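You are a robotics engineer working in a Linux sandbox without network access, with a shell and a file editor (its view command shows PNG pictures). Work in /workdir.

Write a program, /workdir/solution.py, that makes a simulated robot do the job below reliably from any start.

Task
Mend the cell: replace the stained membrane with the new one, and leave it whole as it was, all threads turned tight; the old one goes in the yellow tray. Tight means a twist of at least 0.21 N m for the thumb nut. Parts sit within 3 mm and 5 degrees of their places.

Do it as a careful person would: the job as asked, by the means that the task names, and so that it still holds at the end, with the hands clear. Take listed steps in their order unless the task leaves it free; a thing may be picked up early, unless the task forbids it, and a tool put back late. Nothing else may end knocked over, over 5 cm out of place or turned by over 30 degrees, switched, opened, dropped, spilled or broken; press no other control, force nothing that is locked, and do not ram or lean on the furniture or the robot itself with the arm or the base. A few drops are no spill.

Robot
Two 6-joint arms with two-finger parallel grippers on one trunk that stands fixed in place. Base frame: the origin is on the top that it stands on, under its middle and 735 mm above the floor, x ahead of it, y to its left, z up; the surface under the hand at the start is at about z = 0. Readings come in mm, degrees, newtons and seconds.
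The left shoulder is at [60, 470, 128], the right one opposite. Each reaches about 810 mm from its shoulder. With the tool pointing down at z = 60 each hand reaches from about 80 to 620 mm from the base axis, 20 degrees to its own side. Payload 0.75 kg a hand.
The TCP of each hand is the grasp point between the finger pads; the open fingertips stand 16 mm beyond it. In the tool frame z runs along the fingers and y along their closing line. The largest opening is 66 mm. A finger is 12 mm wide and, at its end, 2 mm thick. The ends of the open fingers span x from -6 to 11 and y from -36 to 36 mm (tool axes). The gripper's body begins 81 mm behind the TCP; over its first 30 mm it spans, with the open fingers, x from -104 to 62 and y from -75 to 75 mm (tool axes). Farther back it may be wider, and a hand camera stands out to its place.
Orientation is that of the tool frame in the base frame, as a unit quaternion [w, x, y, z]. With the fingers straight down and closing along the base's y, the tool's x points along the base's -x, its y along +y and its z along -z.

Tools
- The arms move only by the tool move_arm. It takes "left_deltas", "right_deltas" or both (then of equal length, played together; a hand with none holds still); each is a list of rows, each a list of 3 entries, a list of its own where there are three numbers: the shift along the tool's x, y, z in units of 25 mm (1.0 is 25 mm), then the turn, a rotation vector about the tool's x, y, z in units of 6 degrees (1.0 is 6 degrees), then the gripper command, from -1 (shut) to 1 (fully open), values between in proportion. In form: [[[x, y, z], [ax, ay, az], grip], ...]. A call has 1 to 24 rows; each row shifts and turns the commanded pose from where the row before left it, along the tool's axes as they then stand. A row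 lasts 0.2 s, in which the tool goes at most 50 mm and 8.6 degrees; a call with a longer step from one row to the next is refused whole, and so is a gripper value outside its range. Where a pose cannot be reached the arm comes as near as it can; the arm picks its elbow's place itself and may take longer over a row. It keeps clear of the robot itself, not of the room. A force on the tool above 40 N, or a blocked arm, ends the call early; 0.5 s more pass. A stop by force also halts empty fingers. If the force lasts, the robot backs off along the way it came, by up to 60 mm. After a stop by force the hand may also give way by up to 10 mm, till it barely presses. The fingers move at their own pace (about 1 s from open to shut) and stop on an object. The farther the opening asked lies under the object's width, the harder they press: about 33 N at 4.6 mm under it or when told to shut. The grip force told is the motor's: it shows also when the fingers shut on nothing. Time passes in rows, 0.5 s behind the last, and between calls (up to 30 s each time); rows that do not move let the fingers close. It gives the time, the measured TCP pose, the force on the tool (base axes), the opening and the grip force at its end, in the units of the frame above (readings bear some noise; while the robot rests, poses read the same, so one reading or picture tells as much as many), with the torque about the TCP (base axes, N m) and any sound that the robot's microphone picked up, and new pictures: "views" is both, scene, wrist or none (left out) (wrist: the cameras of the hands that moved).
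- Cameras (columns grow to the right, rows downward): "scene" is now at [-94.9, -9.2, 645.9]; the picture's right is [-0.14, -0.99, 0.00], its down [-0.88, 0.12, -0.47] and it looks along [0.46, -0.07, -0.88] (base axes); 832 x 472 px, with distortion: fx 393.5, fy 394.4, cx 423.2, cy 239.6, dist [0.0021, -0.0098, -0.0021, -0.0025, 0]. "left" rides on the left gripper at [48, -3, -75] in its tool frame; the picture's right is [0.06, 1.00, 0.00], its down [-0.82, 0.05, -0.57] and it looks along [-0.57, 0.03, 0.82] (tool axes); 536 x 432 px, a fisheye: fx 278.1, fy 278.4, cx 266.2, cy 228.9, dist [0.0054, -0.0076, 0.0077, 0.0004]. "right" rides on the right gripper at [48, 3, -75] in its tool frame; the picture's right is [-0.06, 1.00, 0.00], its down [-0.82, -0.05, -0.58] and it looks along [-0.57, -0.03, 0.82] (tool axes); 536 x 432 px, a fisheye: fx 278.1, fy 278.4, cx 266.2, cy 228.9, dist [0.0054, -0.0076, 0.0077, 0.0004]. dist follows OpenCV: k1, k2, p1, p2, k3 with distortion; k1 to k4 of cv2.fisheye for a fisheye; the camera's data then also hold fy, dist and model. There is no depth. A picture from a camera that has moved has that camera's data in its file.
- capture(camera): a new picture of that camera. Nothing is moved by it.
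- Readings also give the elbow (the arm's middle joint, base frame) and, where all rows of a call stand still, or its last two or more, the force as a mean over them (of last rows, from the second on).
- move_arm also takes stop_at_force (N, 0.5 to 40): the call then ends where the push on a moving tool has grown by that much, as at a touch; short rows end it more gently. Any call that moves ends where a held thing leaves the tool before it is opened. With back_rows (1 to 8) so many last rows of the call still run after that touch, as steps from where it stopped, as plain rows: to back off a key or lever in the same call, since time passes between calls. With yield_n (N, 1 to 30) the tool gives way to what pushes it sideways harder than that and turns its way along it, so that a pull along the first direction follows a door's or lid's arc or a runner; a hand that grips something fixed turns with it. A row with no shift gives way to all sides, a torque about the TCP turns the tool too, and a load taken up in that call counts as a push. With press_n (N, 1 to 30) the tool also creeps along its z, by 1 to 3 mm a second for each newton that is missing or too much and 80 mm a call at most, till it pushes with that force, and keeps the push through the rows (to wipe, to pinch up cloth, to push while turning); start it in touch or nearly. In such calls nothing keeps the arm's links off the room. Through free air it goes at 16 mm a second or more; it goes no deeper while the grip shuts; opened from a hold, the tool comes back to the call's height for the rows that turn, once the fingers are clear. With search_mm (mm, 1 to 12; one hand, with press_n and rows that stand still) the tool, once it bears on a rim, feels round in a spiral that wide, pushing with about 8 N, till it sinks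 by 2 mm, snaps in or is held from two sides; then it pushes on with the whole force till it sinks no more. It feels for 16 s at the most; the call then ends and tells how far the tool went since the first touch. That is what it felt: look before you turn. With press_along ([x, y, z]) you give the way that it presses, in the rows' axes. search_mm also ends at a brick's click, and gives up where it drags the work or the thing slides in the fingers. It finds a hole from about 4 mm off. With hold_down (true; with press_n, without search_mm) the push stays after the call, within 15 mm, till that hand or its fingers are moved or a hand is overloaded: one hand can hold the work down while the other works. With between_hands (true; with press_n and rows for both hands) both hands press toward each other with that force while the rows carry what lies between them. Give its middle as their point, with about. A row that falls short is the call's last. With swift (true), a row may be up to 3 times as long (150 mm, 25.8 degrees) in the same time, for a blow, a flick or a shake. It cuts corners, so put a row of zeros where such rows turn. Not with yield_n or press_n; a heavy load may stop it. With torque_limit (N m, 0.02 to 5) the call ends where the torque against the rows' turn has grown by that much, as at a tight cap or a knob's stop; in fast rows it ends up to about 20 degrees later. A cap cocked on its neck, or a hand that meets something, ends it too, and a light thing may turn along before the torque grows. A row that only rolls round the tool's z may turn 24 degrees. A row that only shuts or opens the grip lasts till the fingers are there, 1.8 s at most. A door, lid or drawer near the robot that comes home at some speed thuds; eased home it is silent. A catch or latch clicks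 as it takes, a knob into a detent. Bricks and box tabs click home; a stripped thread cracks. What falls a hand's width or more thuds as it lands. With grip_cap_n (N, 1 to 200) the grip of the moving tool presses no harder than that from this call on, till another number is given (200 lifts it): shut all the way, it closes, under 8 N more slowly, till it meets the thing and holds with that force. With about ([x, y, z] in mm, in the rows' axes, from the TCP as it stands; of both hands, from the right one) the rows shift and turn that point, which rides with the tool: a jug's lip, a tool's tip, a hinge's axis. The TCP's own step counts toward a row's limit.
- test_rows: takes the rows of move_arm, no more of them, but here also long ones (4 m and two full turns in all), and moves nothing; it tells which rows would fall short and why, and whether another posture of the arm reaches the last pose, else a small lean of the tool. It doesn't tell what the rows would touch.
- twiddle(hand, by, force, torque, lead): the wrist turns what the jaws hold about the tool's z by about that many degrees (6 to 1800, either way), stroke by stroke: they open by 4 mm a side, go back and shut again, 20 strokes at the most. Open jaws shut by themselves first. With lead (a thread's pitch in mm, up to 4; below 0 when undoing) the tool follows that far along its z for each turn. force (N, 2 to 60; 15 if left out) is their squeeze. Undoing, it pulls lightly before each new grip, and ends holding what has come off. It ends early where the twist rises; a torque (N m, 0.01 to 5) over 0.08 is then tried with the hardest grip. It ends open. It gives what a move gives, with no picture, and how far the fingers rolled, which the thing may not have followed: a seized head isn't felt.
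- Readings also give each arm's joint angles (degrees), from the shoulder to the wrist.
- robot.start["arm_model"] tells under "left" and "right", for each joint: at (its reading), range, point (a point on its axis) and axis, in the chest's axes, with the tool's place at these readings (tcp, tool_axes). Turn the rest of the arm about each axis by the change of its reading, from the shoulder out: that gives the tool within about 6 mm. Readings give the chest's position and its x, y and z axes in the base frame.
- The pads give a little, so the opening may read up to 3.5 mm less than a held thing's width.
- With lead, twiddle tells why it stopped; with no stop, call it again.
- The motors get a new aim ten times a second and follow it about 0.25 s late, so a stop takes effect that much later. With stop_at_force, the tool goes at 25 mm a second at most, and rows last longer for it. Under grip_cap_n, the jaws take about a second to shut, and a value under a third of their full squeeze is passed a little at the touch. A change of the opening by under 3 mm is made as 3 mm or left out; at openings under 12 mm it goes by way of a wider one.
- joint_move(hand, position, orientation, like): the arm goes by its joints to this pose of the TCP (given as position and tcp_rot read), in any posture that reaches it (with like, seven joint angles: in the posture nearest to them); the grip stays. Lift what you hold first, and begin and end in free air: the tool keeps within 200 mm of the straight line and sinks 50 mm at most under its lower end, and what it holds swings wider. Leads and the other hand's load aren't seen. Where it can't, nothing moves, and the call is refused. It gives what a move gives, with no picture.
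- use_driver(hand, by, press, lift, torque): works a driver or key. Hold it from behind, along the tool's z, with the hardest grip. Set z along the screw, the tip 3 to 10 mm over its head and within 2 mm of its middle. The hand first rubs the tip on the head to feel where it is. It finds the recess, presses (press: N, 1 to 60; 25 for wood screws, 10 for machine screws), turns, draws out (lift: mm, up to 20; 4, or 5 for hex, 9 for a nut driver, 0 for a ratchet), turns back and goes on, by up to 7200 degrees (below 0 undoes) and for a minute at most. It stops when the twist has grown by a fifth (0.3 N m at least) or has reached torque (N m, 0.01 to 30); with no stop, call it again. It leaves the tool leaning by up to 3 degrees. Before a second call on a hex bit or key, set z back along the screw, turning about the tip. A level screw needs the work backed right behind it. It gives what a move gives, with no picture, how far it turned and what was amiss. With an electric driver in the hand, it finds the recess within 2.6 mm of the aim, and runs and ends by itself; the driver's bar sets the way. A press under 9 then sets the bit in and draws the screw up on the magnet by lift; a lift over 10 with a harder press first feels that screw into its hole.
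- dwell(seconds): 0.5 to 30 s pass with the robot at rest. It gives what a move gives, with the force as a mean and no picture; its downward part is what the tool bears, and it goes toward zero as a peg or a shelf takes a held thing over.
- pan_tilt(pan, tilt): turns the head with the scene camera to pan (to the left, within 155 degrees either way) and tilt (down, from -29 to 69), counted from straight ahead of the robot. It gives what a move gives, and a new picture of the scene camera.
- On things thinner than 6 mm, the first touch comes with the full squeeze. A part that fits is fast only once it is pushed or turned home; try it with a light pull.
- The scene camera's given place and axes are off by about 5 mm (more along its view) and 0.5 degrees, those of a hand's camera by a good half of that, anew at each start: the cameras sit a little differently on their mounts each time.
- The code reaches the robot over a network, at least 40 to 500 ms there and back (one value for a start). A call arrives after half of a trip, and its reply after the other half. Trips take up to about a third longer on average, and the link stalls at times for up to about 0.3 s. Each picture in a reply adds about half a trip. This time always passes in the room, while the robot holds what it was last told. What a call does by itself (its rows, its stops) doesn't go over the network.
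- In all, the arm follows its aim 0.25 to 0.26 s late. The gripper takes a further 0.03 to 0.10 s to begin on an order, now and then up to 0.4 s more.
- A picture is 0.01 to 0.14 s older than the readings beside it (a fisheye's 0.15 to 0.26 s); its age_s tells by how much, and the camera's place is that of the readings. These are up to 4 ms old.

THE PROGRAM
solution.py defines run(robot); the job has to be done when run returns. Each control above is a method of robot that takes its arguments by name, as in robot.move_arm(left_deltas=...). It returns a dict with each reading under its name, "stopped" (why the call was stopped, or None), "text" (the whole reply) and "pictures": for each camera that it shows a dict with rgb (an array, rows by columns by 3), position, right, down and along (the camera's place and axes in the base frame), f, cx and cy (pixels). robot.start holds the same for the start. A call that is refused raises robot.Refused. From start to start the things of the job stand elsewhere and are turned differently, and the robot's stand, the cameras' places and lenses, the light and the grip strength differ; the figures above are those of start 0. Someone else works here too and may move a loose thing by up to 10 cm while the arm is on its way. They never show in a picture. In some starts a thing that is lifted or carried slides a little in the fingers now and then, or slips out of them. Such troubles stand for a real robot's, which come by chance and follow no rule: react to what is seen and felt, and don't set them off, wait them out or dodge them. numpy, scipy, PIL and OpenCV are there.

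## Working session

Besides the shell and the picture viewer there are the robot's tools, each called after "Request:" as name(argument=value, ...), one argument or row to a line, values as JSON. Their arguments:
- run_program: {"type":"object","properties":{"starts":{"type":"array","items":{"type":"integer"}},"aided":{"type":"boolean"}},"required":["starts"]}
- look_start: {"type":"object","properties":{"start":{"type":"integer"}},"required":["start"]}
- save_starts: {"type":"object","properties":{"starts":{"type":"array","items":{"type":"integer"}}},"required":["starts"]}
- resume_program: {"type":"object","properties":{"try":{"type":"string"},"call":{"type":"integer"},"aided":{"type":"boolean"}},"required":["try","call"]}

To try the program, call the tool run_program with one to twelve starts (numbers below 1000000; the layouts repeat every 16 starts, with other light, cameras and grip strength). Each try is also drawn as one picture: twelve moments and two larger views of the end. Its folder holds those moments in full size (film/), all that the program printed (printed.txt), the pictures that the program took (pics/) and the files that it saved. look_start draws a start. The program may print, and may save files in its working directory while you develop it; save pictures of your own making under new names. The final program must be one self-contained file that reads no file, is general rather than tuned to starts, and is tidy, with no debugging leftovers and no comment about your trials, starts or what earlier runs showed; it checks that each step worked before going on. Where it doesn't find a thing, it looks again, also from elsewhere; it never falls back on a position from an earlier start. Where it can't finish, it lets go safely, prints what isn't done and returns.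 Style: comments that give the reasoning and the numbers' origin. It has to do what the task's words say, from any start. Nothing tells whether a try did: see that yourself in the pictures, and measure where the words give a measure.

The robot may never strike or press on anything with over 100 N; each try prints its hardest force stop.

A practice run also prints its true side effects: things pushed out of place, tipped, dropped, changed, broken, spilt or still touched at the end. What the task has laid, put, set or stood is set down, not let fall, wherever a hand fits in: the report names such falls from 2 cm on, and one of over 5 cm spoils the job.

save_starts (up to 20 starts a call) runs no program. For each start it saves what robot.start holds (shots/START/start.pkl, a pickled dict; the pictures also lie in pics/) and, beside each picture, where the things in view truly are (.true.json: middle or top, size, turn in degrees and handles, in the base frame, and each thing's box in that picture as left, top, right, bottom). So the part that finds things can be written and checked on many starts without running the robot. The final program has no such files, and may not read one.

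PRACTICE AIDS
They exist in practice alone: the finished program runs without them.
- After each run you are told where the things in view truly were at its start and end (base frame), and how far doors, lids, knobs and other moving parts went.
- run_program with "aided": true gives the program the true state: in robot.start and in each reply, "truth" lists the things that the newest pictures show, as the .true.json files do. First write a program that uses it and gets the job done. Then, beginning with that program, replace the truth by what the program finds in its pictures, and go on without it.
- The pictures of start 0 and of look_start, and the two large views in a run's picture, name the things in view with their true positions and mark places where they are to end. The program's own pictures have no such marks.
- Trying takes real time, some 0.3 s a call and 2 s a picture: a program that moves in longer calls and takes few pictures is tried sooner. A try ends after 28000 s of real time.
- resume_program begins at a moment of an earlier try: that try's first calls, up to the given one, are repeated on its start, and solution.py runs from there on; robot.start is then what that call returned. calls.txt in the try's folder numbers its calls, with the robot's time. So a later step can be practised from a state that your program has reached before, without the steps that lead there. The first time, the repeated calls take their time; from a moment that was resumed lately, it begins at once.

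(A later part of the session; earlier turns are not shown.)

Request:
run_program(
  starts=[1,2,3,4,6,7,9,10],
  aided=true,
)

```text
start 1: the program ran to its end; ended at 633 s after 294 calls; force stops 0; side effects: none; picture: runs/013_start1/film.png
truly, at the start (base frame, mm): new membrane middle [93.0, 150.0, 21.0], turned -86.0 degrees; seal frame middle [260.0, 35.0, 51.0], turned -90.0 degrees; feed spacer middle [260.0, 35.0, 57.0], turned -90.0 degrees; cover block middle [260.0, 35.0, 69.0], turned -90.0 degrees; clamp plate middle [260.0, 35.0, 81.0], turned -90.0 degrees; thumb nut middle [260.0, 87.0, 93.0], turned -90.0 degrees; thumb nut middle [260.0, -17.0, 93.0], turned -90.0 degrees; stained membrane middle [260.0, 35.0, 45.0], turned -90.0 degrees; yellow tray inside top [180.0, -200.0, 4.0], turned -90.0 degrees; cell leaflet middle [454.0, 35.0, 133.0], turned -90.0 degrees; tray middle [180.0, -200.0, 14.0], turned -90.0 degrees; membrane rest middle [93.0, 150.0, 9.0], turned -86.0 degrees; model leaflet middle [570.0, -291.0, 133.0], turned 0.0 degrees; box leaflet middle [570.0, 361.0, 133.0], turned -180.0 degrees; oxygen stem middle [332.0, -500.0, 53.0], turned 90.0 degrees; oxygen stem middle [395.0, -500.0, 53.0], turned 90.0 degrees
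truly, at the end (base frame, mm): new membrane middle [93.0, 150.0, 21.0], turned -86.0 degrees; seal frame middle [261.0, 211.0, 34.0], turned -91.0 degrees; feed spacer middle [258.0, 213.0, 28.0], turned -90.0 degrees; cover block middle [256.0, 213.0, 16.0], turned -90.0 degrees; clamp plate middle [253.0, 216.0, 4.0], turned -90.0 degrees; thumb nut middle [177.0, 248.0, 9.0], turned -145.0 degrees; thumb nut middle [78.0, -163.0, 9.0], turned -91.0 degrees; stained membrane middle [202.0, -208.0, 7.0], turned -90.0 degrees; yellow tray inside top [186.0, -199.0, 4.0], turned -90.0 degrees; membrane rest middle [93.0, 150.0, 9.0], turned -86.0 degrees; oxygen stem middle [205.0, -500.0, 53.0], turned 90.0 degrees; oxygen stem middle [268.0, -500.0, 53.0], turned 90.0 degrees; tray middle [186.0, -199.0, 14.0], turned -90.0 degrees; oxygen stem middle [332.0, -500.0, 53.0], turned 90.0 degrees; oxygen stem middle [395.0, -500.0, 53.0], turned 90.0 degrees; spacer tube middle [202.0, -580.0, 44.0], turned 0.0 degrees
truly, parts that move: brown sample box right front ear turns from 90 (shut) to 0 (open) degrees: -0 at the start, -0 to -0 on the way, -0 at the end; brown sample box inner wall turns from 90 (shut) to 0 (open) degrees: 0 at the start, 0 to 0 on the way, 0 at the end
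[284 618] Trouble while trying to put on the new membrane: the new membrane is not where it was.
[286 624] Trouble while trying to put on the new membrane: lost the new membrane.
[288 626] Trouble while trying to put on the new membrane: lost the new membrane.
[290 629] Trouble while trying to put on the new membrane: lost the new membrane.
[292 631] Trouble while trying to put on the new membrane: lost the new membrane.
[294 633] Trouble while trying to put on the new membrane: lost the new membrane.
[294 633] Not done: put on the new membrane; put on the seal frame; put on the feed spacer; put on the cover block; put on the clamp plate; screw on the first thumb nut; screw on the second thumb nut; tighten the first thumb nut; tighten the second thumb nut; see that the stained membrane is still in the tray; take the hands away.

start 2: the program ran to its end; ended at 1477 s after 573 calls; force stops 0; side effects: none; picture: runs/013_start2/film.png
truly, at the start (base frame, mm): new membrane middle [132.0, 50.0, 21.0], turned -59.0 degrees; seal frame middle [310.0, -65.0, 51.0], turned -90.0 degrees; feed spacer middle [310.0, -65.0, 57.0], turned -90.0 degrees; cover block middle [310.0, -65.0, 69.0], turned -90.0 degrees; clamp plate middle [310.0, -65.0, 81.0], turned -90.0 degrees; thumb nut middle [310.0, -13.0, 93.0], turned -90.0 degrees; thumb nut middle [310.0, -117.0, 93.0], turned -90.0 degrees; stained membrane middle [310.0, -65.0, 45.0], turned -90.0 degrees; yellow tray inside top [230.0, -300.0, 4.0], turned -90.0 degrees; tray middle [230.0, -300.0, 14.0], turned -90.0 degrees; cell leaflet middle [506.0, -63.0, 133.0], turned -91.0 degrees; membrane rest middle [132.0, 50.0, 9.0], turned -59.0 degrees; oxygen stem middle [318.0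, -600.0, 53.0], turned 90.0 degrees; oxygen stem middle [382.0, -600.0, 53.0], turned 90.0 degrees; oxygen stem middle [255.0, -600.0, 53.0], turned 90.0 degrees; model leaflet middle [620.0, -391.0, 133.0], turned 0.0 degrees
truly, at the end (base frame, mm): new membrane middle [310.0, -65.0, 45.0], turned -90.0 degrees; seal frame middle [310.0, -64.0, 51.0], turned -90.0 degrees; feed spacer middle [310.0, -64.0, 57.0], turned -90.0 degrees; cover block middle [310.0, -65.0, 69.0], turned -90.0 degrees; clamp plate middle [310.0, -65.0, 81.0], turned -90.0 degrees; thumb nut middle [310.0, -13.0, 100.0], turned 144.0 degrees; thumb nut middle [129.0, -189.0, 9.0], turned -87.0 degrees; stained membrane middle [252.0, -281.0, 7.0], turned -90.0 degrees; yellow tray inside top [237.0, -298.0, 4.0], turned -90.0 degrees; cell leaflet middle [506.0, -63.0, 133.0], turned -91.0 degrees; membrane rest middle [132.0, 50.0, 9.0], turned -59.0 degrees; tray middle [237.0, -298.0, 14.0], turned -90.0 degrees; oxygen stem middle [255.0, -600.0, 53.0], turned 90.0 degrees; oxygen stem middle [318.0, -600.0, 53.0], turned 90.0 degrees; oxygen stem middle [382.0, -600.0, 53.0], turned 90.0 degrees; box leaflet middle [620.0, 261.0, 133.0], turned -180.0 degrees
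truly, parts that move: brown sample box right front ear turns from 90 (shut) to 0 (open) degrees: -0 at the start, -0 to -0 on the way, -0 at the end; brown sample box inner wall turns from 90 (shut) to 0 (open) degrees: 0 at the start, 0 to 0 on the way, 0 at the end
[527 1358] Trouble while trying to screw on the first thumb nut: the first thumb nut does not take on its stud.
[564 1462] Trouble while trying to screw on the first thumb nut: stopped in row 9 (left hand): the held thing left the tool; the commanded pose is now the measured one.
[567 1467] Trouble while trying to screw on the first thumb nut: lost the first thumb nut.
[569 1470] Trouble while trying to screw on the first thumb nut: lost the first thumb nut.
[571 1473] Trouble while trying to screw on the first thumb nut: lost the first thumb nut.
[573 1476] Trouble while trying to screw on the first thumb nut: lost the first thumb nut.
[573 1476] Not done: screw on the first thumb nut; screw on the second thumb nut; tighten the first thumb nut; tighten the second thumb nut; see that the stained membrane is still in the tray; take the hands away.

start 3: the program ran to its end; ended at 563 s after 258 calls; force stops 0; side effects: mc fouled is still touched; picture: runs/013_start3/film.png
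truly, at the start (base frame, mm): new membrane middle [215.0, 335.0, 21.0], turned -109.0 degrees; seal frame middle [260.0, 85.0, 51.0], turned -90.0 degrees; feed spacer middle [260.0, 85.0, 57.0], turned -90.0 degrees; cover block middle [260.0, 85.0, 69.0], turned -90.0 degrees; clamp plate middle [260.0, 85.0, 81.0], turned -90.0 degrees; thumb nut middle [260.0, 137.0, 93.0], turned -90.0 degrees; thumb nut middle [260.0, 33.0, 93.0], turned -90.0 degrees; stained membrane middle [260.0, 85.0, 45.0], turned -90.0 degrees; yellow tray inside top [180.0, -150.0, 4.0], turned -90.0 degrees; oxygen stem middle [332.0, -450.0, 53.0], turned 90.0 degrees; oxygen stem middle [268.0, -450.0, 53.0], turned 90.0 degrees; oxygen stem middle [395.0, -450.0, 53.0], turned 90.0 degrees; oxygen stem middle [205.0, -450.0, 53.0], turned 90.0 degrees; titanium ball middle [300.0, -530.0, 49.0], turned 0.0 degrees; spacer tube middle [349.0, -530.0, 44.0], turned 0.0 degrees; spacer tube middle [251.0, -530.0, 44.0], turned 0.0 degrees
truly, at the end (base frame, mm): new membrane middle [215.0, 335.0, 21.0], turned -109.0 degrees; seal frame middle [101.0, 156.0, 34.0], turned -109.0 degrees; feed spacer middle [99.0, 160.0, 28.0], turned -109.0 degrees; cover block middle [103.0, 163.0, 16.0], turned -110.0 degrees; clamp plate middle [104.0, 166.0, 4.0], turned -110.0 degrees; thumb nut middle [129.0, 256.0, 9.0], turned -146.0 degrees; thumb nut middle [49.0, 253.0, 9.0], turned -151.0 degrees; stained membrane middle [261.0, 85.0, 123.0], turned -90.0 degrees; yellow tray inside top [180.0, -150.0, 4.0], turned -90.0 degrees; cell leaflet middle [454.0, 85.0, 133.0], turned -90.0 degrees; oxygen stem middle [205.0, -450.0, 53.0], turned 90.0 degrees; oxygen stem middle [268.0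, -450.0, 53.0], turned 90.0 degrees; oxygen stem middle [332.0, -450.0, 53.0], turned 90.0 degrees; tray middle [180.0, -150.0, 14.0], turned -90.0 degrees; membrane rest middle [215.0, 335.0, 9.0], turned -109.0 degrees; spacer tube middle [202.0, -530.0, 44.0], turned 0.0 degrees
[243 542] Trouble while trying to lay the stained membrane in the tray: there is no room for the stained membrane.
[246 547] Trouble while trying to lay the stained membrane in the tray: there is no room for the stained membrane.
[249 551] Trouble while trying to lay the stained membrane in the tray: there is no room for the stained membrane.
[252 555] Trouble while trying to lay the stained membrane in the tray: there is no room for the stained membrane.
[255 559] Trouble while trying to lay the stained membrane in the tray: there is no room for the stained membrane.
[258 563] Trouble while trying to lay the stained membrane in the tray: there is no room for the stained membrane.
[258 563] Not done: lay the stained membrane in the tray; put on the new membrane; put on the seal frame; put on the feed spacer; put on the cover block; put on the clamp plate; screw on the first thumb nut; screw on the second thumb nut; tighten the first thumb nut; tighten the second thumb nut; see that the stained membrane is still in the tray; take the hands away.

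start 4: the program ran to its end; ended at 720 s after 323 calls; force stops 0; side effects: none; picture: runs/013_start4/film.png
truly, at the start (base frame, mm): new membrane middle [223.0, 315.0, 21.0], turned -102.0 degrees; seal frame middle [310.0, 35.0, 51.0], turned -90.0 degrees; feed spacer middle [310.0, 35.0, 57.0], turned -90.0 degrees; cover block middle [310.0, 35.0, 69.0], turned -90.0 degrees; clamp plate middle [310.0, 35.0, 81.0], turned -90.0 degrees; thumb nut middle [310.0, 87.0, 93.0], turned -90.0 degrees; thumb nut middle [310.0, -17.0, 93.0], turned -90.0 degrees; stained membrane middle [310.0, 35.0, 45.0], turned -90.0 degrees; yellow tray inside top [230.0, -200.0, 4.0], turned -90.0 degrees; tray middle [230.0, -200.0, 14.0], turned -90.0 degrees; cell leaflet middle [504.0, 35.0, 133.0], turned -90.0 degrees; membrane rest middle [223.0, 315.0, 9.0], turned -102.0 degrees; box leaflet middle [620.0, 362.0, 133.0], turned -180.0 degrees; model leaflet middle [620.0, -291.0, 133.0], turned 0.0 degrees; brown sample box right front ear middle [456.0, 515.0, 2.0], turned to -0.0 degrees (shut 90.0, open 0.0); desiccant pot middle [300.0, 570.0, 10.0], turned 175.0 degrees
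truly, at the end (base frame, mm): new membrane middle [223.0, 315.0, 21.0], turned -102.0 degrees; seal frame middle [310.0, 234.0, 34.0], turned -91.0 degrees; feed spacer middle [307.0, 234.0, 28.0], turned -90.0 degrees; cover block middle [309.0, 234.0, 16.0], turned -90.0 degrees; clamp plate middle [309.0, 234.0, 4.0], turned -90.0 degrees; thumb nut middle [217.0, 211.0, 9.0], turned -147.0 degrees; thumb nut middle [197.0, -58.0, 9.0], turned -82.0 degrees; stained membrane middle [254.0, -224.0, 7.0], turned -92.0 degrees; yellow tray inside top [239.0, -199.0, 4.0], turned -89.0 degrees; membrane rest middle [223.0, 315.0, 9.0], turned -102.0 degrees; oxygen stem middle [255.0, -500.0, 53.0], turned 90.0 degrees; oxygen stem middle [319.0, -500.0, 53.0], turned 90.0 degrees; desiccant pot middle [300.0, 570.0, 10.0], turned 175.0 degrees; tray middle [239.0, -199.0, 14.0], turned -89.0 degrees; oxygen stem middle [382.0, -500.0, 53.0], turned 90.0 degrees; spacer tube middle [252.0, -580.0, 44.0], turned 0.0 degrees
truly, parts that move: brown sample box right front ear turns from 90 (shut) to 0 (open) degrees: -0 at the start, -0 to -0 on the way, -0 at the end; brown sample box inner wall turns from 90 (shut) to 0 (open) degrees: 0 at the start, 0 to 0 on the way, 0 at the end
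[313 705] Trouble while trying to put on the new membrane: the new membrane is not where it was.
[315 710] Trouble while trying to put on the new membrane: lost the new membrane.
[317 712] Trouble while trying to put on the new membrane: lost the new membrane.
[319 715] Trouble while trying to put on the new membrane: lost the new membrane.
[321 718] Trouble while trying to put on the new membrane: lost the new membrane.
[323 720] Trouble while trying to put on the new membrane: lost the new membrane.
[323 720] Not done: put on the new membrane; put on the seal frame; put on the feed spacer; put on the cover block; put on the clamp plate; screw on the first thumb nut; screw on the second thumb nut; tighten the first thumb nut; tighten the second thumb nut; see that the stained membrane is still in the tray; take the hands away.

start 6: the program ran to its end; ended at 1052 s after 518 calls; force stops 0; side effects: none; picture: runs/013_start6/film.png
truly, at the start (base frame, mm): new membrane middle [246.0, 262.0, 21.0], turned -94.0 degrees; seal frame middle [310.0, 35.0, 51.0], turned -90.0 degrees; feed spacer middle [310.0, 35.0, 57.0], turned -90.0 degrees; cover block middle [310.0, 35.0, 69.0], turned -90.0 degrees; clamp plate middle [310.0, 35.0, 81.0], turned -90.0 degrees; thumb nut middle [310.0, 87.0, 93.0], turned -90.0 degrees; thumb nut middle [310.0, -17.0, 93.0], turned -90.0 degrees; stained membrane middle [310.0, 35.0, 45.0], turned -90.0 degrees; yellow tray inside top [230.0, -200.0, 4.0], turned -90.0 degrees; cell leaflet middle [481.0, 36.0, 133.0], turned -92.0 degrees; tray middle [230.0, -200.0, 14.0], turned -90.0 degrees; membrane rest middle [246.0, 262.0, 9.0], turned -94.0 degrees; model leaflet middle [620.0, -291.0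, 133.0], turned 0.0 degrees; box leaflet middle [620.0, 362.0, 133.0], turned -180.0 degrees; oxygen stem middle [319.0, -500.0, 53.0], turned 90.0 degrees; oxygen stem middle [382.0, -500.0, 53.0], turned 90.0 degrees
truly, at the end (base frame, mm): new membrane middle [310.0, 35.0, 45.0], turned -90.0 degrees; seal frame middle [311.0, 36.0, 51.0], turned -90.0 degrees; feed spacer middle [311.0, 34.0, 57.0], turned -90.0 degrees; cover block middle [310.0, 36.0, 69.0], turned -90.0 degrees; clamp plate middle [310.0, 36.0, 81.0], turned -90.0 degrees; thumb nut middle [310.0, 87.0, 101.0], turned -146.0 degrees; thumb nut middle [125.0, -153.0, 9.0], turned -85.0 degrees; stained membrane middle [253.0, -193.0, 7.0], turned -91.0 degrees; yellow tray inside top [238.0, -196.0, 4.0], turned -90.0 degrees; cell leaflet middle [481.0, 36.0, 133.0], turned -92.0 degrees; membrane rest middle [246.0, 262.0, 9.0], turned -94.0 degrees; oxygen stem middle [255.0, -500.0, 53.0], turned 90.0 degrees; oxygen stem middle [319.0, -500.0, 53.0], turned 90.0 degrees; tray middle [238.0, -196.0, 14.0], turned -90.0 degrees; oxygen stem middle [382.0, -500.0, 53.0], turned 90.0 degrees; spacer tube middle [252.0, -580.0, 44.0], turned 0.0 degrees
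truly, parts that move: brown sample box right front ear turns from 90 (shut) to 0 (open) degrees: -0 at the start, -0 to -0 on the way, -0 at the end; brown sample box inner wall turns from 90 (shut) to 0 (open) degrees: 0 at the start, 0 to 0 on the way, 0 at the end
[254 498] Trouble while trying to lay the stained membrane in the tray: there is no room for the stained membrane.
[257 502] Trouble while trying to lay the stained membrane in the tray: there is no room for the stained membrane.
[260 505] Trouble while trying to lay the stained membrane in the tray: there is no room for the stained membrane.
[263 508] Trouble while trying to lay the stained membrane in the tray: there is no room for the stained membrane.
[266 511] Trouble while trying to lay the stained membrane in the tray: there is no room for the stained membrane.
[507 1039] Trouble while trying to screw on the first thumb nut: stopped in row 8 (left hand): the held thing left the tool; the commanded pose is now the measured one.
[510 1042] Trouble while trying to screw on the first thumb nut: lost the first thumb nut.
[512 1045] Trouble while trying to screw on the first thumb nut: lost the first thumb nut.
[514 1047] Trouble while trying to screw on the first thumb nut: lost the first thumb nut.
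[516 1050] Trouble while trying to screw on the first thumb nut: lost the first thumb nut.
[518 1052] Trouble while trying to screw on the first thumb nut: lost the first thumb nut.
[518 1052] Not done: screw on the first thumb nut; screw on the second thumb nut; tighten the first thumb nut; tighten the second thumb nut; see that the stained membrane is still in the tray; take the hands away.

start 7: the program ran to its end; ended at 529 s after 246 calls; force stops 0; side effects: none; picture: runs/013_start7/film.png
truly, at the start (base frame, mm): new membrane middle [162.0, 220.0, 21.0], turned -77.0 degrees; seal frame middle [260.0, 35.0, 51.0], turned -90.0 degrees; feed spacer middle [260.0, 35.0, 57.0], turned -90.0 degrees; cover block middle [260.0, 35.0, 69.0], turned -90.0 degrees; clamp plate middle [260.0, 35.0, 81.0], turned -90.0 degrees; thumb nut middle [260.0, 87.0, 93.0], turned -90.0 degrees; thumb nut middle [260.0, -17.0, 93.0], turned -90.0 degrees; stained membrane middle [260.0, 35.0, 45.0], turned -90.0 degrees; yellow tray inside top [180.0, -200.0, 4.0], turned -90.0 degrees; cell leaflet middle [454.0, 35.0, 133.0], turned -90.0 degrees; membrane rest middle [162.0, 220.0, 9.0], turned -77.0 degrees; tray middle [180.0, -200.0, 14.0], turned -90.0 degrees; model leaflet middle [570.0, -291.0, 133.0], turned 0.0 degrees; box leaflet middle [570.0, 362.0, 133.0], turned -180.0 degrees
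truly, at the end (base frame, mm): new membrane middle [162.0, 220.0, 21.0], turned -77.0 degrees; seal frame middle [263.0, 226.0, 34.0], turned -92.0 degrees; feed spacer middle [262.0, 228.0, 28.0], turned -90.0 degrees; cover block middle [258.0, 230.0, 16.0], turned -89.0 degrees; clamp plate middle [260.0, 232.0, 4.0], turned -90.0 degrees; thumb nut middle [93.0, 169.0, 9.0], turned -147.0 degrees; thumb nut middle [76.0, -163.0, 9.0], turned -90.0 degrees; stained membrane middle [260.0, 35.0, 45.0], turned -90.0 degrees; yellow tray inside top [180.0, -200.0, 4.0], turned -90.0 degrees; membrane rest middle [162.0, 220.0, 9.0], turned -77.0 degrees; oxygen stem middle [205.0, -500.0, 53.0], turned 90.0 degrees; cell leaflet middle [454.0, 35.0, 133.0], turned -90.0 degrees; oxygen stem middle [269.0, -500.0, 53.0], turned 90.0 degrees; tray middle [180.0, -200.0, 14.0], turned -90.0 degrees; oxygen stem middle [332.0, -500.0, 53.0], turned 90.0 degrees; oxygen stem middle [395.0, -500.0, 53.0], turned 90.0 degrees
truly, parts that move: brown sample box right front ear turns from 90 (shut) to 0 (open) degrees: -0 at the start, -0 to -0 on the way, -0 at the end; brown sample box inner wall turns from 90 (shut) to 0 (open) degrees: 0 at the start, 0 to 0 on the way, 0 at the end
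[235 513] Trouble while trying to take off the seal frame: stopped in row 8 (left hand): the held thing left the tool; the commanded pose is now the measured one.
[238 518] Trouble while trying to take off the seal frame: lost the seal frame.
[240 521] Trouble while trying to take off the seal frame: lost the seal frame.
[242 523] Trouble while trying to take off the seal frame: lost the seal frame.
[244 526] Trouble while trying to take off the seal frame: lost the seal frame.
[246 529] Trouble while trying to take off the seal frame: lost the seal frame.
[246 529] Not done: take off the seal frame; lay the stained membrane in the tray; put on the new membrane; put on the seal frame; put on the feed spacer; put on the cover block; put on the clamp plate; screw on the first thumb nut; screw on the second thumb nut; tighten the first thumb nut; tighten the second thumb nut; see that the stained membrane is still in the tray; take the hands away.

start 9: the program ran to its end; ended at 1642 s after 647 calls; force stops 0; side effects: none; picture: runs/013_start9/film.png
truly, at the start (base frame, mm): new membrane middle [306.0, 328.0, 21.0], turned -112.0 degrees; seal frame middle [310.0, 35.0, 51.0], turned -90.0 degrees; feed spacer middle [310.0, 35.0, 57.0], turned -90.0 degrees; cover block middle [310.0, 35.0, 69.0], turned -90.0 degrees; clamp plate middle [310.0, 35.0, 81.0], turned -90.0 degrees; thumb nut middle [310.0, 87.0, 93.0], turned -90.0 degrees; thumb nut middle [310.0, -17.0, 93.0], turned -90.0 degrees; stained membrane middle [310.0, 35.0, 45.0], turned -90.0 degrees; yellow tray inside top [197.0, 75.0, 4.0], turned -94.0 degrees; cell leaflet middle [504.0, 35.0, 133.0], turned -90.0 degrees; tray middle [197.0, 75.0, 14.0], turned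 -94.0 degrees; membrane rest middle [306.0, 328.0, 9.0], turned -112.0 degrees; model leaflet middle [620.0, -291.0, 133.0], turned 0.0 degrees; box leaflet middle [620.0, 361.0, 133.0], turned -180.0 degrees; oxygen stem middle [318.0, -500.0, 53.0], turned 90.0 degrees; oxygen stem middle [382.0, -500.0, 53.0], turned 90.0 degrees
truly, at the end (base frame, mm): new membrane middle [310.0, 34.0, 45.0], turned -90.0 degrees; seal frame middle [310.0, 35.0, 51.0], turned -90.0 degrees; feed spacer middle [310.0, 36.0, 57.0], turned -90.0 degrees; cover block middle [310.0, 35.0, 69.0], turned -90.0 degrees; clamp plate middle [310.0, 36.0, 81.0], turned -90.0 degrees; thumb nut middle [310.0, 87.0, 93.0], turned -3.0 degrees; thumb nut middle [310.0, -17.0, 93.0], turned 9.0 degrees; stained membrane middle [208.0, 97.0, 7.0], turned -96.0 degrees; yellow tray inside top [204.0, 74.0, 4.0], turned -96.0 degrees; oxygen stem middle [255.0, -500.0, 53.0], turned 90.0 degrees; membrane rest middle [306.0, 328.0, 9.0], turned -112.0 degrees; oxygen stem middle [318.0, -500.0, 53.0], turned 90.0 degrees; oxygen stem middle [382.0, -500.0, 53.0], turned 90.0 degrees; spacer tube middle [252.0, -580.0, 44.0], turned 0.0 degrees; spacer tube middle [301.0, -580.0, 44.0], turned 0.0 degrees; oxygen stem middle [445.0, -500.0, 53.0], turned 90.0 degrees
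truly, parts that move: brown sample box right front ear turns from 90 (shut) to 0 (open) degrees: -0 at the start, -0 to -0 on the way, -0 at the end; brown sample box inner wall turns from 90 (shut) to 0 (open) degrees: 0 at the start, 0 to 0 on the way, 0 at the end
[647 1642] The cell is mended.

start 10: the program ran to its end; ended at 595 s after 291 calls; force stops 0; side effects: mc membrane is still touched; picture: runs/013_start10/film.png
truly, at the start (base frame, mm): new membrane middle [117.0, 100.0, 21.0], turned -81.0 degrees; seal frame middle [310.0, -65.0, 51.0], turned -90.0 degrees; feed spacer middle [310.0, -65.0, 57.0], turned -90.0 degrees; cover block middle [310.0, -65.0, 69.0], turned -90.0 degrees; clamp plate middle [310.0, -65.0, 81.0], turned -90.0 degrees; thumb nut middle [310.0, -13.0, 93.0], turned -90.0 degrees; thumb nut middle [310.0, -117.0, 93.0], turned -90.0 degrees; stained membrane middle [310.0, -65.0, 45.0], turned -90.0 degrees; yellow tray inside top [230.0, -300.0, 4.0], turned -90.0 degrees; cell leaflet middle [504.0, -65.0, 133.0], turned -90.0 degrees; membrane rest middle [117.0, 100.0, 9.0], turned -81.0 degrees; tray middle [230.0, -300.0, 14.0], turned -90.0 degrees; oxygen stem middle [319.0, -600.0, 53.0], turned 90.0 degrees; oxygen stem middle [255.0, -600.0, 53.0], turned 90.0 degrees; oxygen stem middle [382.0, -600.0, 53.0], turned 90.0 degrees; model leaflet middle [620.0, -391.0, 133.0], turned 0.0 degrees
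truly, at the end (base frame, mm): new membrane middle [117.0, 94.0, 122.0], turned -81.0 degrees; seal frame middle [76.0, -161.0, 34.0], turned -91.0 degrees; feed spacer middle [77.0, -164.0, 28.0], turned -90.0 degrees; cover block middle [79.0, -167.0, 16.0], turned -90.0 degrees; clamp plate middle [79.0, -169.0, 4.0], turned -90.0 degrees; thumb nut middle [196.0, -157.0, 9.0], turned -90.0 degrees; thumb nut middle [129.0, -262.0, 9.0], turned -85.0 degrees; stained membrane middle [229.0, -318.0, 7.0], turned -90.0 degrees; yellow tray inside top [228.0, -300.0, 4.0], turned -90.0 degrees; membrane rest middle [117.0, 100.0, 9.0], turned -81.0 degrees; tray middle [228.0, -300.0, 14.0], turned -90.0 degrees; oxygen stem middle [255.0, -600.0, 53.0], turned 90.0 degrees; oxygen stem middle [319.0, -600.0, 53.0], turned 90.0 degrees; oxygen stem middle [382.0, -600.0, 53.0], turned 90.0 degrees; cell leaflet middle [504.0, -65.0, 133.0], turned -90.0 degrees; oxygen stem middle [445.0, -600.0, 53.0], turned 90.0 degrees
truly, parts that move: brown sample box right front ear turns from 90 (shut) to 0 (open) degrees: -0 at the start, -0 to -0 on the way, -0 at the end; brown sample box inner wall turns from 90 (shut) to 0 (open) degrees: 0 at the start, 0 to 0 on the way, 0 at the end; brown sample box wall top turns from 90 (shut) to 0 (open) degrees: -0 at the start, -0 to -0 on the way, -0 at the end
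[276 576] Trouble while trying to put on the new membrane: there is no room for the new membrane.
[279 582] Trouble while trying to put on the new membrane: there is no room for the new membrane.
[282 585] Trouble while trying to put on the new membrane: there is no room for the new membrane.
[285 588] Trouble while trying to put on the new membrane: there is no room for the new membrane.
[288 592] Trouble while trying to put on the new membrane: there is no room for the new membrane.
[291 595] Trouble while trying to put on the new membrane: there is no room for the new membrane.
[291 595] Not done: put on the new membrane; put on the seal frame; put on the feed spacer; put on the cover block; put on the clamp plate; screw on the first thumb nut; screw on the second thumb nut; tighten the first thumb nut; tighten the second thumb nut; see that the stained membrane is still in the tray; take the hands away.
```

```bash
cd /workdir; wc -l src/*.py dev/*.py; cat src/00_head.py src/10_geom.py src/20_vision.py
```

```text
     8 src/00_head.py
    84 src/10_geom.py
   245 src/20_vision.py
   183 src/30_things.py
    63 src/35_table.py
   307 src/40_arm.py
   556 src/50_job.py
    71 dev/ba.py
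    36 dev/base0.py
    13 dev/dbg.py
   138 dev/harness.py
    24 dev/job_collect.py
    19 dev/kin0.py
     9 dev/lib.py
    11 dev/mont.py
    14 dev/rect.py
    15 dev/t1.py
    17 dev/t10.py
    11 dev/t11.py
    11 dev/t12.py
    41 dev/t13.py
    36 dev/t14.py
    18 dev/t15.py
    29 dev/t16.py
    10 dev/t17.py
    11 dev/t18.py
    11 dev/t19.py
     8 dev/t2.py
    39 dev/t20.py
    16 dev/t21.py
     7 dev/t22.py
    24 dev/t3.py
    22 dev/t4.py
    17 dev/t5.py
    49 dev/t6.py
    39 dev/t7.py
     5 dev/t8.py
     9 dev/t9.py
   155 dev/vis0.py
    41 dev/x1.py
  2422 total
from collections import namedtuple
from functools import partial

import cv2
import numpy as np
from scipy.spatial.transform import Rotation


# ---------------------------------------------------------------- geometry

def pose(R=None, p=(0, 0, 0)):
    T = np.eye(4)
    T[:3, 3] = p
    if R is not None:
        T[:3, :3] = R
    return T


def shift(x=0.0, y=0.0, z=0.0):
    return pose(None, (x, y, z))


def inv(T):
    return pose(T[:3, :3].T, -T[:3, :3].T @ T[:3, 3])


def app(T, P):
    return np.asarray(P, float) @ T[:3, :3].T + T[:3, 3]


def rot(v):
    return Rotation.from_rotvec(v).as_matrix()


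def rotvec(R):
    return Rotation.from_matrix(R[:3, :3]).as_rotvec()


def turn(axis, degrees):
    return pose(rot(np.eye(3)['xyz'.index(axis)] * np.radians(degrees)))


def flat(x, y, z, yaw):
    """A level pose."""
    return shift(x, y, z) @ turn('z', yaw)


def yaw_of(T):
    return np.degrees(np.arctan2(T[1, 0], T[0, 0]))


def levelled(T, z):
    return flat(T[0, 3], T[1, 3], z, yaw_of(T))


def like(T, other):
    """T, or T turned half round, whichever points more like the other; the things look the same both ways."""
    return T if T[:3, 0] @ other[:3, 0] >= 0 else T @ turn('z', 180)


def tilt_of(T):
    return np.degrees(np.arccos(np.clip(T[2, 2], -1, 1)))


def wrap(angle, period=360):
    return (angle + period / 2) % period - period / 2


def nudge(T, x):
    """T after a small shift x[:3] and turn x[3:] in its own axes."""
    return T @ pose(rot(x[3:]), x[:3])


def gap(A, B):
    """The nudge that takes A to B."""
    D = inv(A) @ B
    return np.r_[D[:3, 3], rotvec(D)]


def spread(xy, z, tilt, yaw):
    """Standard deviations of a pose, from mm and degrees."""
    return np.r_[xy, xy, z, np.radians([tilt, tilt, yaw])]


def orthonormal(R):
    u, _, vt = np.linalg.svd(np.asarray(R, float))
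    return u @ vt


DOWN = turn('x', 180)  # takes a level frame to a tool that points down


# ---------------------------------------------------------------- pictures

class View:
    """A picture with its lens model; T is the camera's pose as read."""

    def __init__(self, pic):
        self.rgb = np.asarray(pic['rgb'])
        self.h, self.w = self.rgb.shape[:2]
        self.T = pose(orthonormal(np.array([pic['right'], pic['down'], pic['along']]).T), pic['position'])
        self.f = np.array([pic['f'], pic.get('fy', pic['f'])])
        self.c = np.array([pic['cx'], pic['cy']])
        self.k = np.r_[pic.get('dist', []), np.zeros(5)]
        self.fisheye = pic.get('model') == 'fisheye'
        self.img = cv2.GaussianBlur(self.rgb.astype(np.float32), (0, 0), 0.7)
        self.blind = np.zeros((self.h, self.w), bool)  # pixels that hide the things looked for
        self.maps = {}

    def _stretch(self, angle):
        k, a = self.k, angle * angle
        return 1 + a * (k[0] + a * (k[1] + a * (k[2] + a * k[3])))

    def px(self, P):
        """Pixels of points in the camera's frame."""
        P, k = np.asarray(P, float), self.k
        if self.fisheye:
            r = np.hypot(P[..., 0], P[..., 1]) + 1e-9
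            angle = np.arctan2(r, P[..., 2])
            return P[..., :2] * (angle * self._stretch(angle) / r)[..., None] * self.f + self.c
        depth = np.maximum(P[..., 2], 1e-3)
        x, y = np.clip(P[..., 0] / depth, -2, 2), np.clip(P[..., 1] / depth, -2, 2)
        r2 = x * x + y * y
        g = 1 + r2 * (k[0] + r2 * (k[1] + r2 * k[4]))
        return np.stack([x * g + 2 * k[2] * x * y + k[3] * (r2 + 2 * x * x),
                         y * g + k[2] * (r2 + 2 * y * y) + 2 * k[3] * x * y], -1) * self.f + self.c

    def ray(self, uv):
        """Directions of pixels in the camera's frame."""
        m = (np.asarray(uv, float) - self.c) / self.f
        if self.fisheye:
            r = np.hypot(m[..., 0], m[..., 1]) + 1e-9
            angle = r
            for _ in range(5):
                angle = r / self._stretch(angle)
            return np.concatenate([m * (np.sin(angle) / r)[..., None], np.cos(angle)[..., None]], -1)
        d = np.concatenate([m, np.ones_like(m[..., :1])], -1)
        for _ in range(5):
            d[..., :2] += m - (self.px(d) - self.c) / self.f
        return d

    def sample(self, uv):
        """Colours at subpixel places."""
        m = uv.reshape(len(uv), -1, 2).astype(np.float32)
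        out = cv2.remap(self.img, m[..., 0], m[..., 1], cv2.INTER_LINEAR, borderMode=cv2.BORDER_REPLICATE)
        return out.reshape(uv.shape[:-1] + (3,))

    def clear(self, uv):
        """Which places are inside the picture and not hidden; also their row and column."""
        col = np.clip(np.rint(uv[..., 0]), 0, self.w - 1).astype(int)
        row = np.clip(np.rint(uv[..., 1]), 0, self.h - 1).astype(int)
        inside = (col > 1) & (col < self.w - 2) & (row > 1) & (row < self.h - 2)
        return inside & ~self.blind[row, col], row, col

    def cover(self, P, margin=3):
        """Mask of the outline P (camera frame), grown by margin pixels."""
        t = np.linspace(0, 1, 10, endpoint=False)[:, None, None]
        outline = (P + t * (np.roll(P, -1, 0) - P)).transpose(1, 0, 2).reshape(-1, 3)
        mask = np.zeros((self.h, self.w), np.uint8)
        points = np.rint(self.px(outline)).astype(np.int32)
        cv2.fillPoly(mask, [points], 1)
        cv2.polylines(mask, [points], True, 1, 2 * margin + 1)
        return mask > 0

    def edges(self, slack):
        if slack not in self.maps:
            self.maps[slack] = edge_maps(self.img, slack)
        return self.maps[slack]

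    def tone(self, colours):
        """Colours freed of the camera's cast; the bare table, which fills most of a picture, is white."""
        some = self.img[::4, ::4].reshape(-1, 3)
        white = np.median(some[some.min(1) >= np.percentile(some.min(1), 65)], 0)
        return tone_of(colours / white)

    def plan(self, camera, z, x, y):
        """The plane at height z as seen from straight above, rows along x and columns along y (2 mm each)."""
        X, Y = np.meshgrid(np.repeat(x, 2) + np.tile([-0.5, 0.5], len(x)),
                           np.repeat(y, 2) + np.tile([-0.5, 0.5], len(y)), indexing='ij')
        P = app(inv(camera), np.stack([X, Y, np.full_like(X, z)], -1))
        uv = self.px(P)
        seen = self.clear(uv)[0] & (P[..., 2] > 0)
        return cv2.resize(self.sample(uv), (len(y), len(x)), interpolation=cv2.INTER_AREA), seen[::2, ::2]


def tone_of(rgb):
    """Redness, blueness and (counting for less, as shade changes it) lightness of colours; white is 0."""
    r, g, b = np.moveaxis(np.log((np.asarray(rgb) + 0.1) / 1.1), -1, 0)
    return np.stack([r - g, b - g, 0.2 * g], -1)


def edge_maps(img, slack):
    """For 12 directions: how well each pixel lies within slack pixels of such an edge."""
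    g = np.log(img + 25)
    gx, gy = cv2.Sobel(g, cv2.CV_32F, 1, 0) / 8, cv2.Sobel(g, cv2.CV_32F, 0, 1) / 8
    xx, xy, yy = (cv2.GaussianBlur((a * b).mean(2), (0, 0), 0.8) for a, b in ((gx, gx), (gx, gy), (gy, gy)))
    energy, angle = np.hypot(xx - yy, 2 * xy), 0.5 * np.arctan2(2 * xy, xx - yy)
    # Saturates at 2 % a pixel, so that a faint white edge counts like a black one.
    strength = energy / (energy + 0.02 ** 2)
    disc = cv2.getStructuringElement(cv2.MORPH_ELLIPSE, (2 * slack + 1,) * 2)
    maps = []
    for b in range(12):
        c = np.cos(angle - np.float32(b * np.pi / 12))
        for _ in range(4):
            c *= c
        maps.append(cv2.GaussianBlur(cv2.dilate(strength * c, disc), (0, 0), 0.6 * slack + 0.3))
    return np.array(maps)


def direction_bins(across, down):
    """Which of the edge maps belongs to an edge that runs this way in a picture."""
    return np.rint(np.arctan2(down, across) / np.pi * 12 + 6).astype(int) % 12


class Shape:
    """Points along a thing's edges, and the boxes and upright cylinders that hide them."""

    def __init__(self):
        self.P, self.D = np.zeros((0, 3)), np.zeros((0, 3))
        self.boxes, self.cylinders = [], []

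    def _add(self, P, D):
        self.P, self.D = np.vstack([self.P, P]), np.vstack([self.D, np.broadcast_to(D, P.shape)])

    def line(self, a, b, step=6.0):
        a, b = np.array(a, float), np.array(b, float)
        length = np.linalg.norm(b - a)
        n = max(1, int(length / step))
        self._add(a + (np.arange(n)[:, None] + 0.5) / n * (b - a), (b - a) / length)

    def ring(self, u, radius, z, n=14):
        a = np.arange(n) * 2 * np.pi / n
        self._add(np.stack([u + radius * np.cos(a), radius * np.sin(a), z + 0 * a], 1),
                  np.stack([-np.sin(a), np.cos(a), 0 * a], 1))

    def rectangle(self, length, width, z, u=0.0, step=6.0):
        corners = corners_of(length, width, z) + [u, 0, 0]
        for i in range(4):
            self.line(corners[i - 1], corners[i], step)

    def box(self, length, width, z0, z1, u=0.0):
        self.boxes.append(np.array([[u - length / 2, -width / 2, z0], [u + length / 2, width / 2, z1]]))

    def cylinder(self, u, radius, z0, z1):
        self.cylinders.append((np.array([u, 0.0]), radius, z0, z1))

    def visible(self, C):
        """Edge points and their directions that a camera sees; C is the thing's pose in its frame."""
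        eye, P, D = inv(C)[:3, 3], [self.P], [self.D]
        for centre, radius, z0, z1 in self.cylinders:  # their flanks depend on the viewpoint
            e = eye[:2] - centre
            if np.hypot(*e) > 2 * radius:
                z = np.arange(z0 + 2, z1 - 1, 4.0)
                for a in np.arctan2(e[1], e[0]) + np.array([-1, 1]) * np.arccos(radius / np.hypot(*e)):
                    P.append(np.c_[np.tile(centre + radius * np.array([np.cos(a), np.sin(a)]), (len(z), 1)), z])
                    D.append(np.tile([0, 0, 1.0], (len(z), 1)))
        P, D = np.vstack(P), np.vstack(D)
        d = eye - P
        d[np.abs(d) < 1e-9] = 1e-9
        hidden = np.zeros(len(P), bool)
        skin = 0.05  # a solid does not hide its own surface
        for low, high in self.boxes:
            a, b = (low + skin - P) / d, (high - skin - P) / d
            hidden |= np.maximum(np.minimum(a, b).max(1), 0) < np.minimum(np.maximum(a, b).min(1), 1)
        for centre, radius, z0, z1 in self.cylinders:
            a, b = (z0 + skin - P[:, 2]) / d[:, 2], (z1 - skin - P[:, 2]) / d[:, 2]
            t0, t1 = np.maximum(np.minimum(a, b), 0), np.minimum(np.maximum(a, b), 1)
            t = np.clip(((centre - P[:, :2]) * d[:, :2]).sum(1) / (d[:, :2] ** 2).sum(1), t0, np.maximum(t0, t1))
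            hidden |= (t0 < t1) & (np.linalg.norm(P[:, :2] + t[:, None] * d[:, :2] - centre, axis=1) < radius - skin)
        return P[~hidden], D[~hidden]


def corners_of(length, width, z):
    return np.array([[a * length / 2, b * width / 2, z] for a, b in ((1, 1), (-1, 1), (-1, -1), (1, -1))])


def search(view, shape, C, cov, n=3000):
    """Of poses drawn about C, the one whose edges lie best on the picture's; ever finer."""
    rng = np.random.default_rng(0)
    root = np.linalg.cholesky(cov)
    best = [C]
    for slack, scale in ((4, 1.2), (2, 0.3), (1, 0.1)):
        maps, found = view.edges(slack), []
        for B in best:
            P, D = shape.visible(B)
            x = rng.normal(size=(n // len(best), 6)) @ root.T * scale
            x[0] = 0
            Rs, ts = B[:3, :3] @ rot(x[:, 3:]), app(B, x[:, :3])
            ok, row, col = view.clear(view.px(P @ Rs.transpose(0, 2, 1) + ts[:, None]))
            t = view.px(app(B, P + D)) - view.px(app(B, P))
            score = np.where(ok, maps[direction_bins(*t.T), row, col], 0.3).mean(1)
            found += [(score[k], pose(Rs[k], ts[k])) for k in np.argsort(-score)[:6]]
        best = [T for _, T in sorted(found, key=lambda f: -f[0])[:6]]
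    return best[0]


def edge_offsets(view, shape, C, sigma):
    """For each visible edge point: its normal, the offset along it to the likeliest edge, a weight."""
    P, D = shape.visible(C)
    uv = view.px(app(C, P))
    t = view.px(app(C, P + D)) - uv
    length = np.linalg.norm(t, axis=1)
    ok = view.clear(uv)[0] & (length > 0.15)
    P, uv, t = P[ok], uv[ok], t[ok] / length[ok, None]
    normal = np.stack([-t[:, 1], t[:, 0]], 1)
    if not len(P):
        return P, normal, np.zeros(0), np.zeros(0)
    reach = np.ceil(2.5 * sigma + 2)
    s = np.arange(-reach, reach + 0.1, 0.5)
    across = uv[:, None] + s[:, None] * normal[:, None]
    profile = view.sample(across[:, :, None] + np.arange(-2, 3)[:, None] * t[:, None, None]).mean(2)
    g = np.linalg.norm(profile[:, 2:] - profile[:, :-2], axis=2) / np.sqrt(3) * view.clear(across[:, 1:-1])[0]
    before, here, after = g[:, :-2], g[:, 1:-1], g[:, 2:]
    peak = (here >= before) & (here > after) & (before > 0) & (after > 0)
    offset = peak * (s[2:-2] + 0.25 * (before - after) / np.minimum(before - 2 * here + after, -1e-6))
    # Three grey levels a pixel is about where an edge rises out of the grain.
    weight = peak * here ** 2 / (here ** 2 + 3.0 ** 2) * np.exp(-0.5 * (offset / sigma) ** 2)
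    pick = np.arange(len(P)), weight.argmax(1)
    return P, normal, offset[pick], weight[pick]


Fit = namedtuple('Fit', 'C cov quality count')


def fit(view, shape, C0, cov, start=None):
    """The pose that lays the shape's edges on the picture's, given the prior C0, cov."""
    C = search(view, shape, C0, cov) if start is None else start
    prior = np.linalg.inv(cov)
    for sigma in (3, 2, 1.5, 1, 1, 0.8, 0.8):
        P, normal, offset, weight = edge_offsets(view, shape, C, sigma)
        uv = view.px(app(C, P))
        J = np.stack([((view.px(app(nudge(C, e * 1e-4), P)) - uv) * normal).sum(1) * 1e4 for e in np.eye(6)], 1)
        info = J.T @ (J * weight[:, None]) / sigma ** 2 + prior
        C = nudge(C, np.linalg.solve(info, J.T @ (weight * offset) / sigma ** 2 - prior @ gap(C0, C)))
    return Fit(C, np.linalg.inv(info), weight.mean() if len(P) else 0.0, len(P))
```

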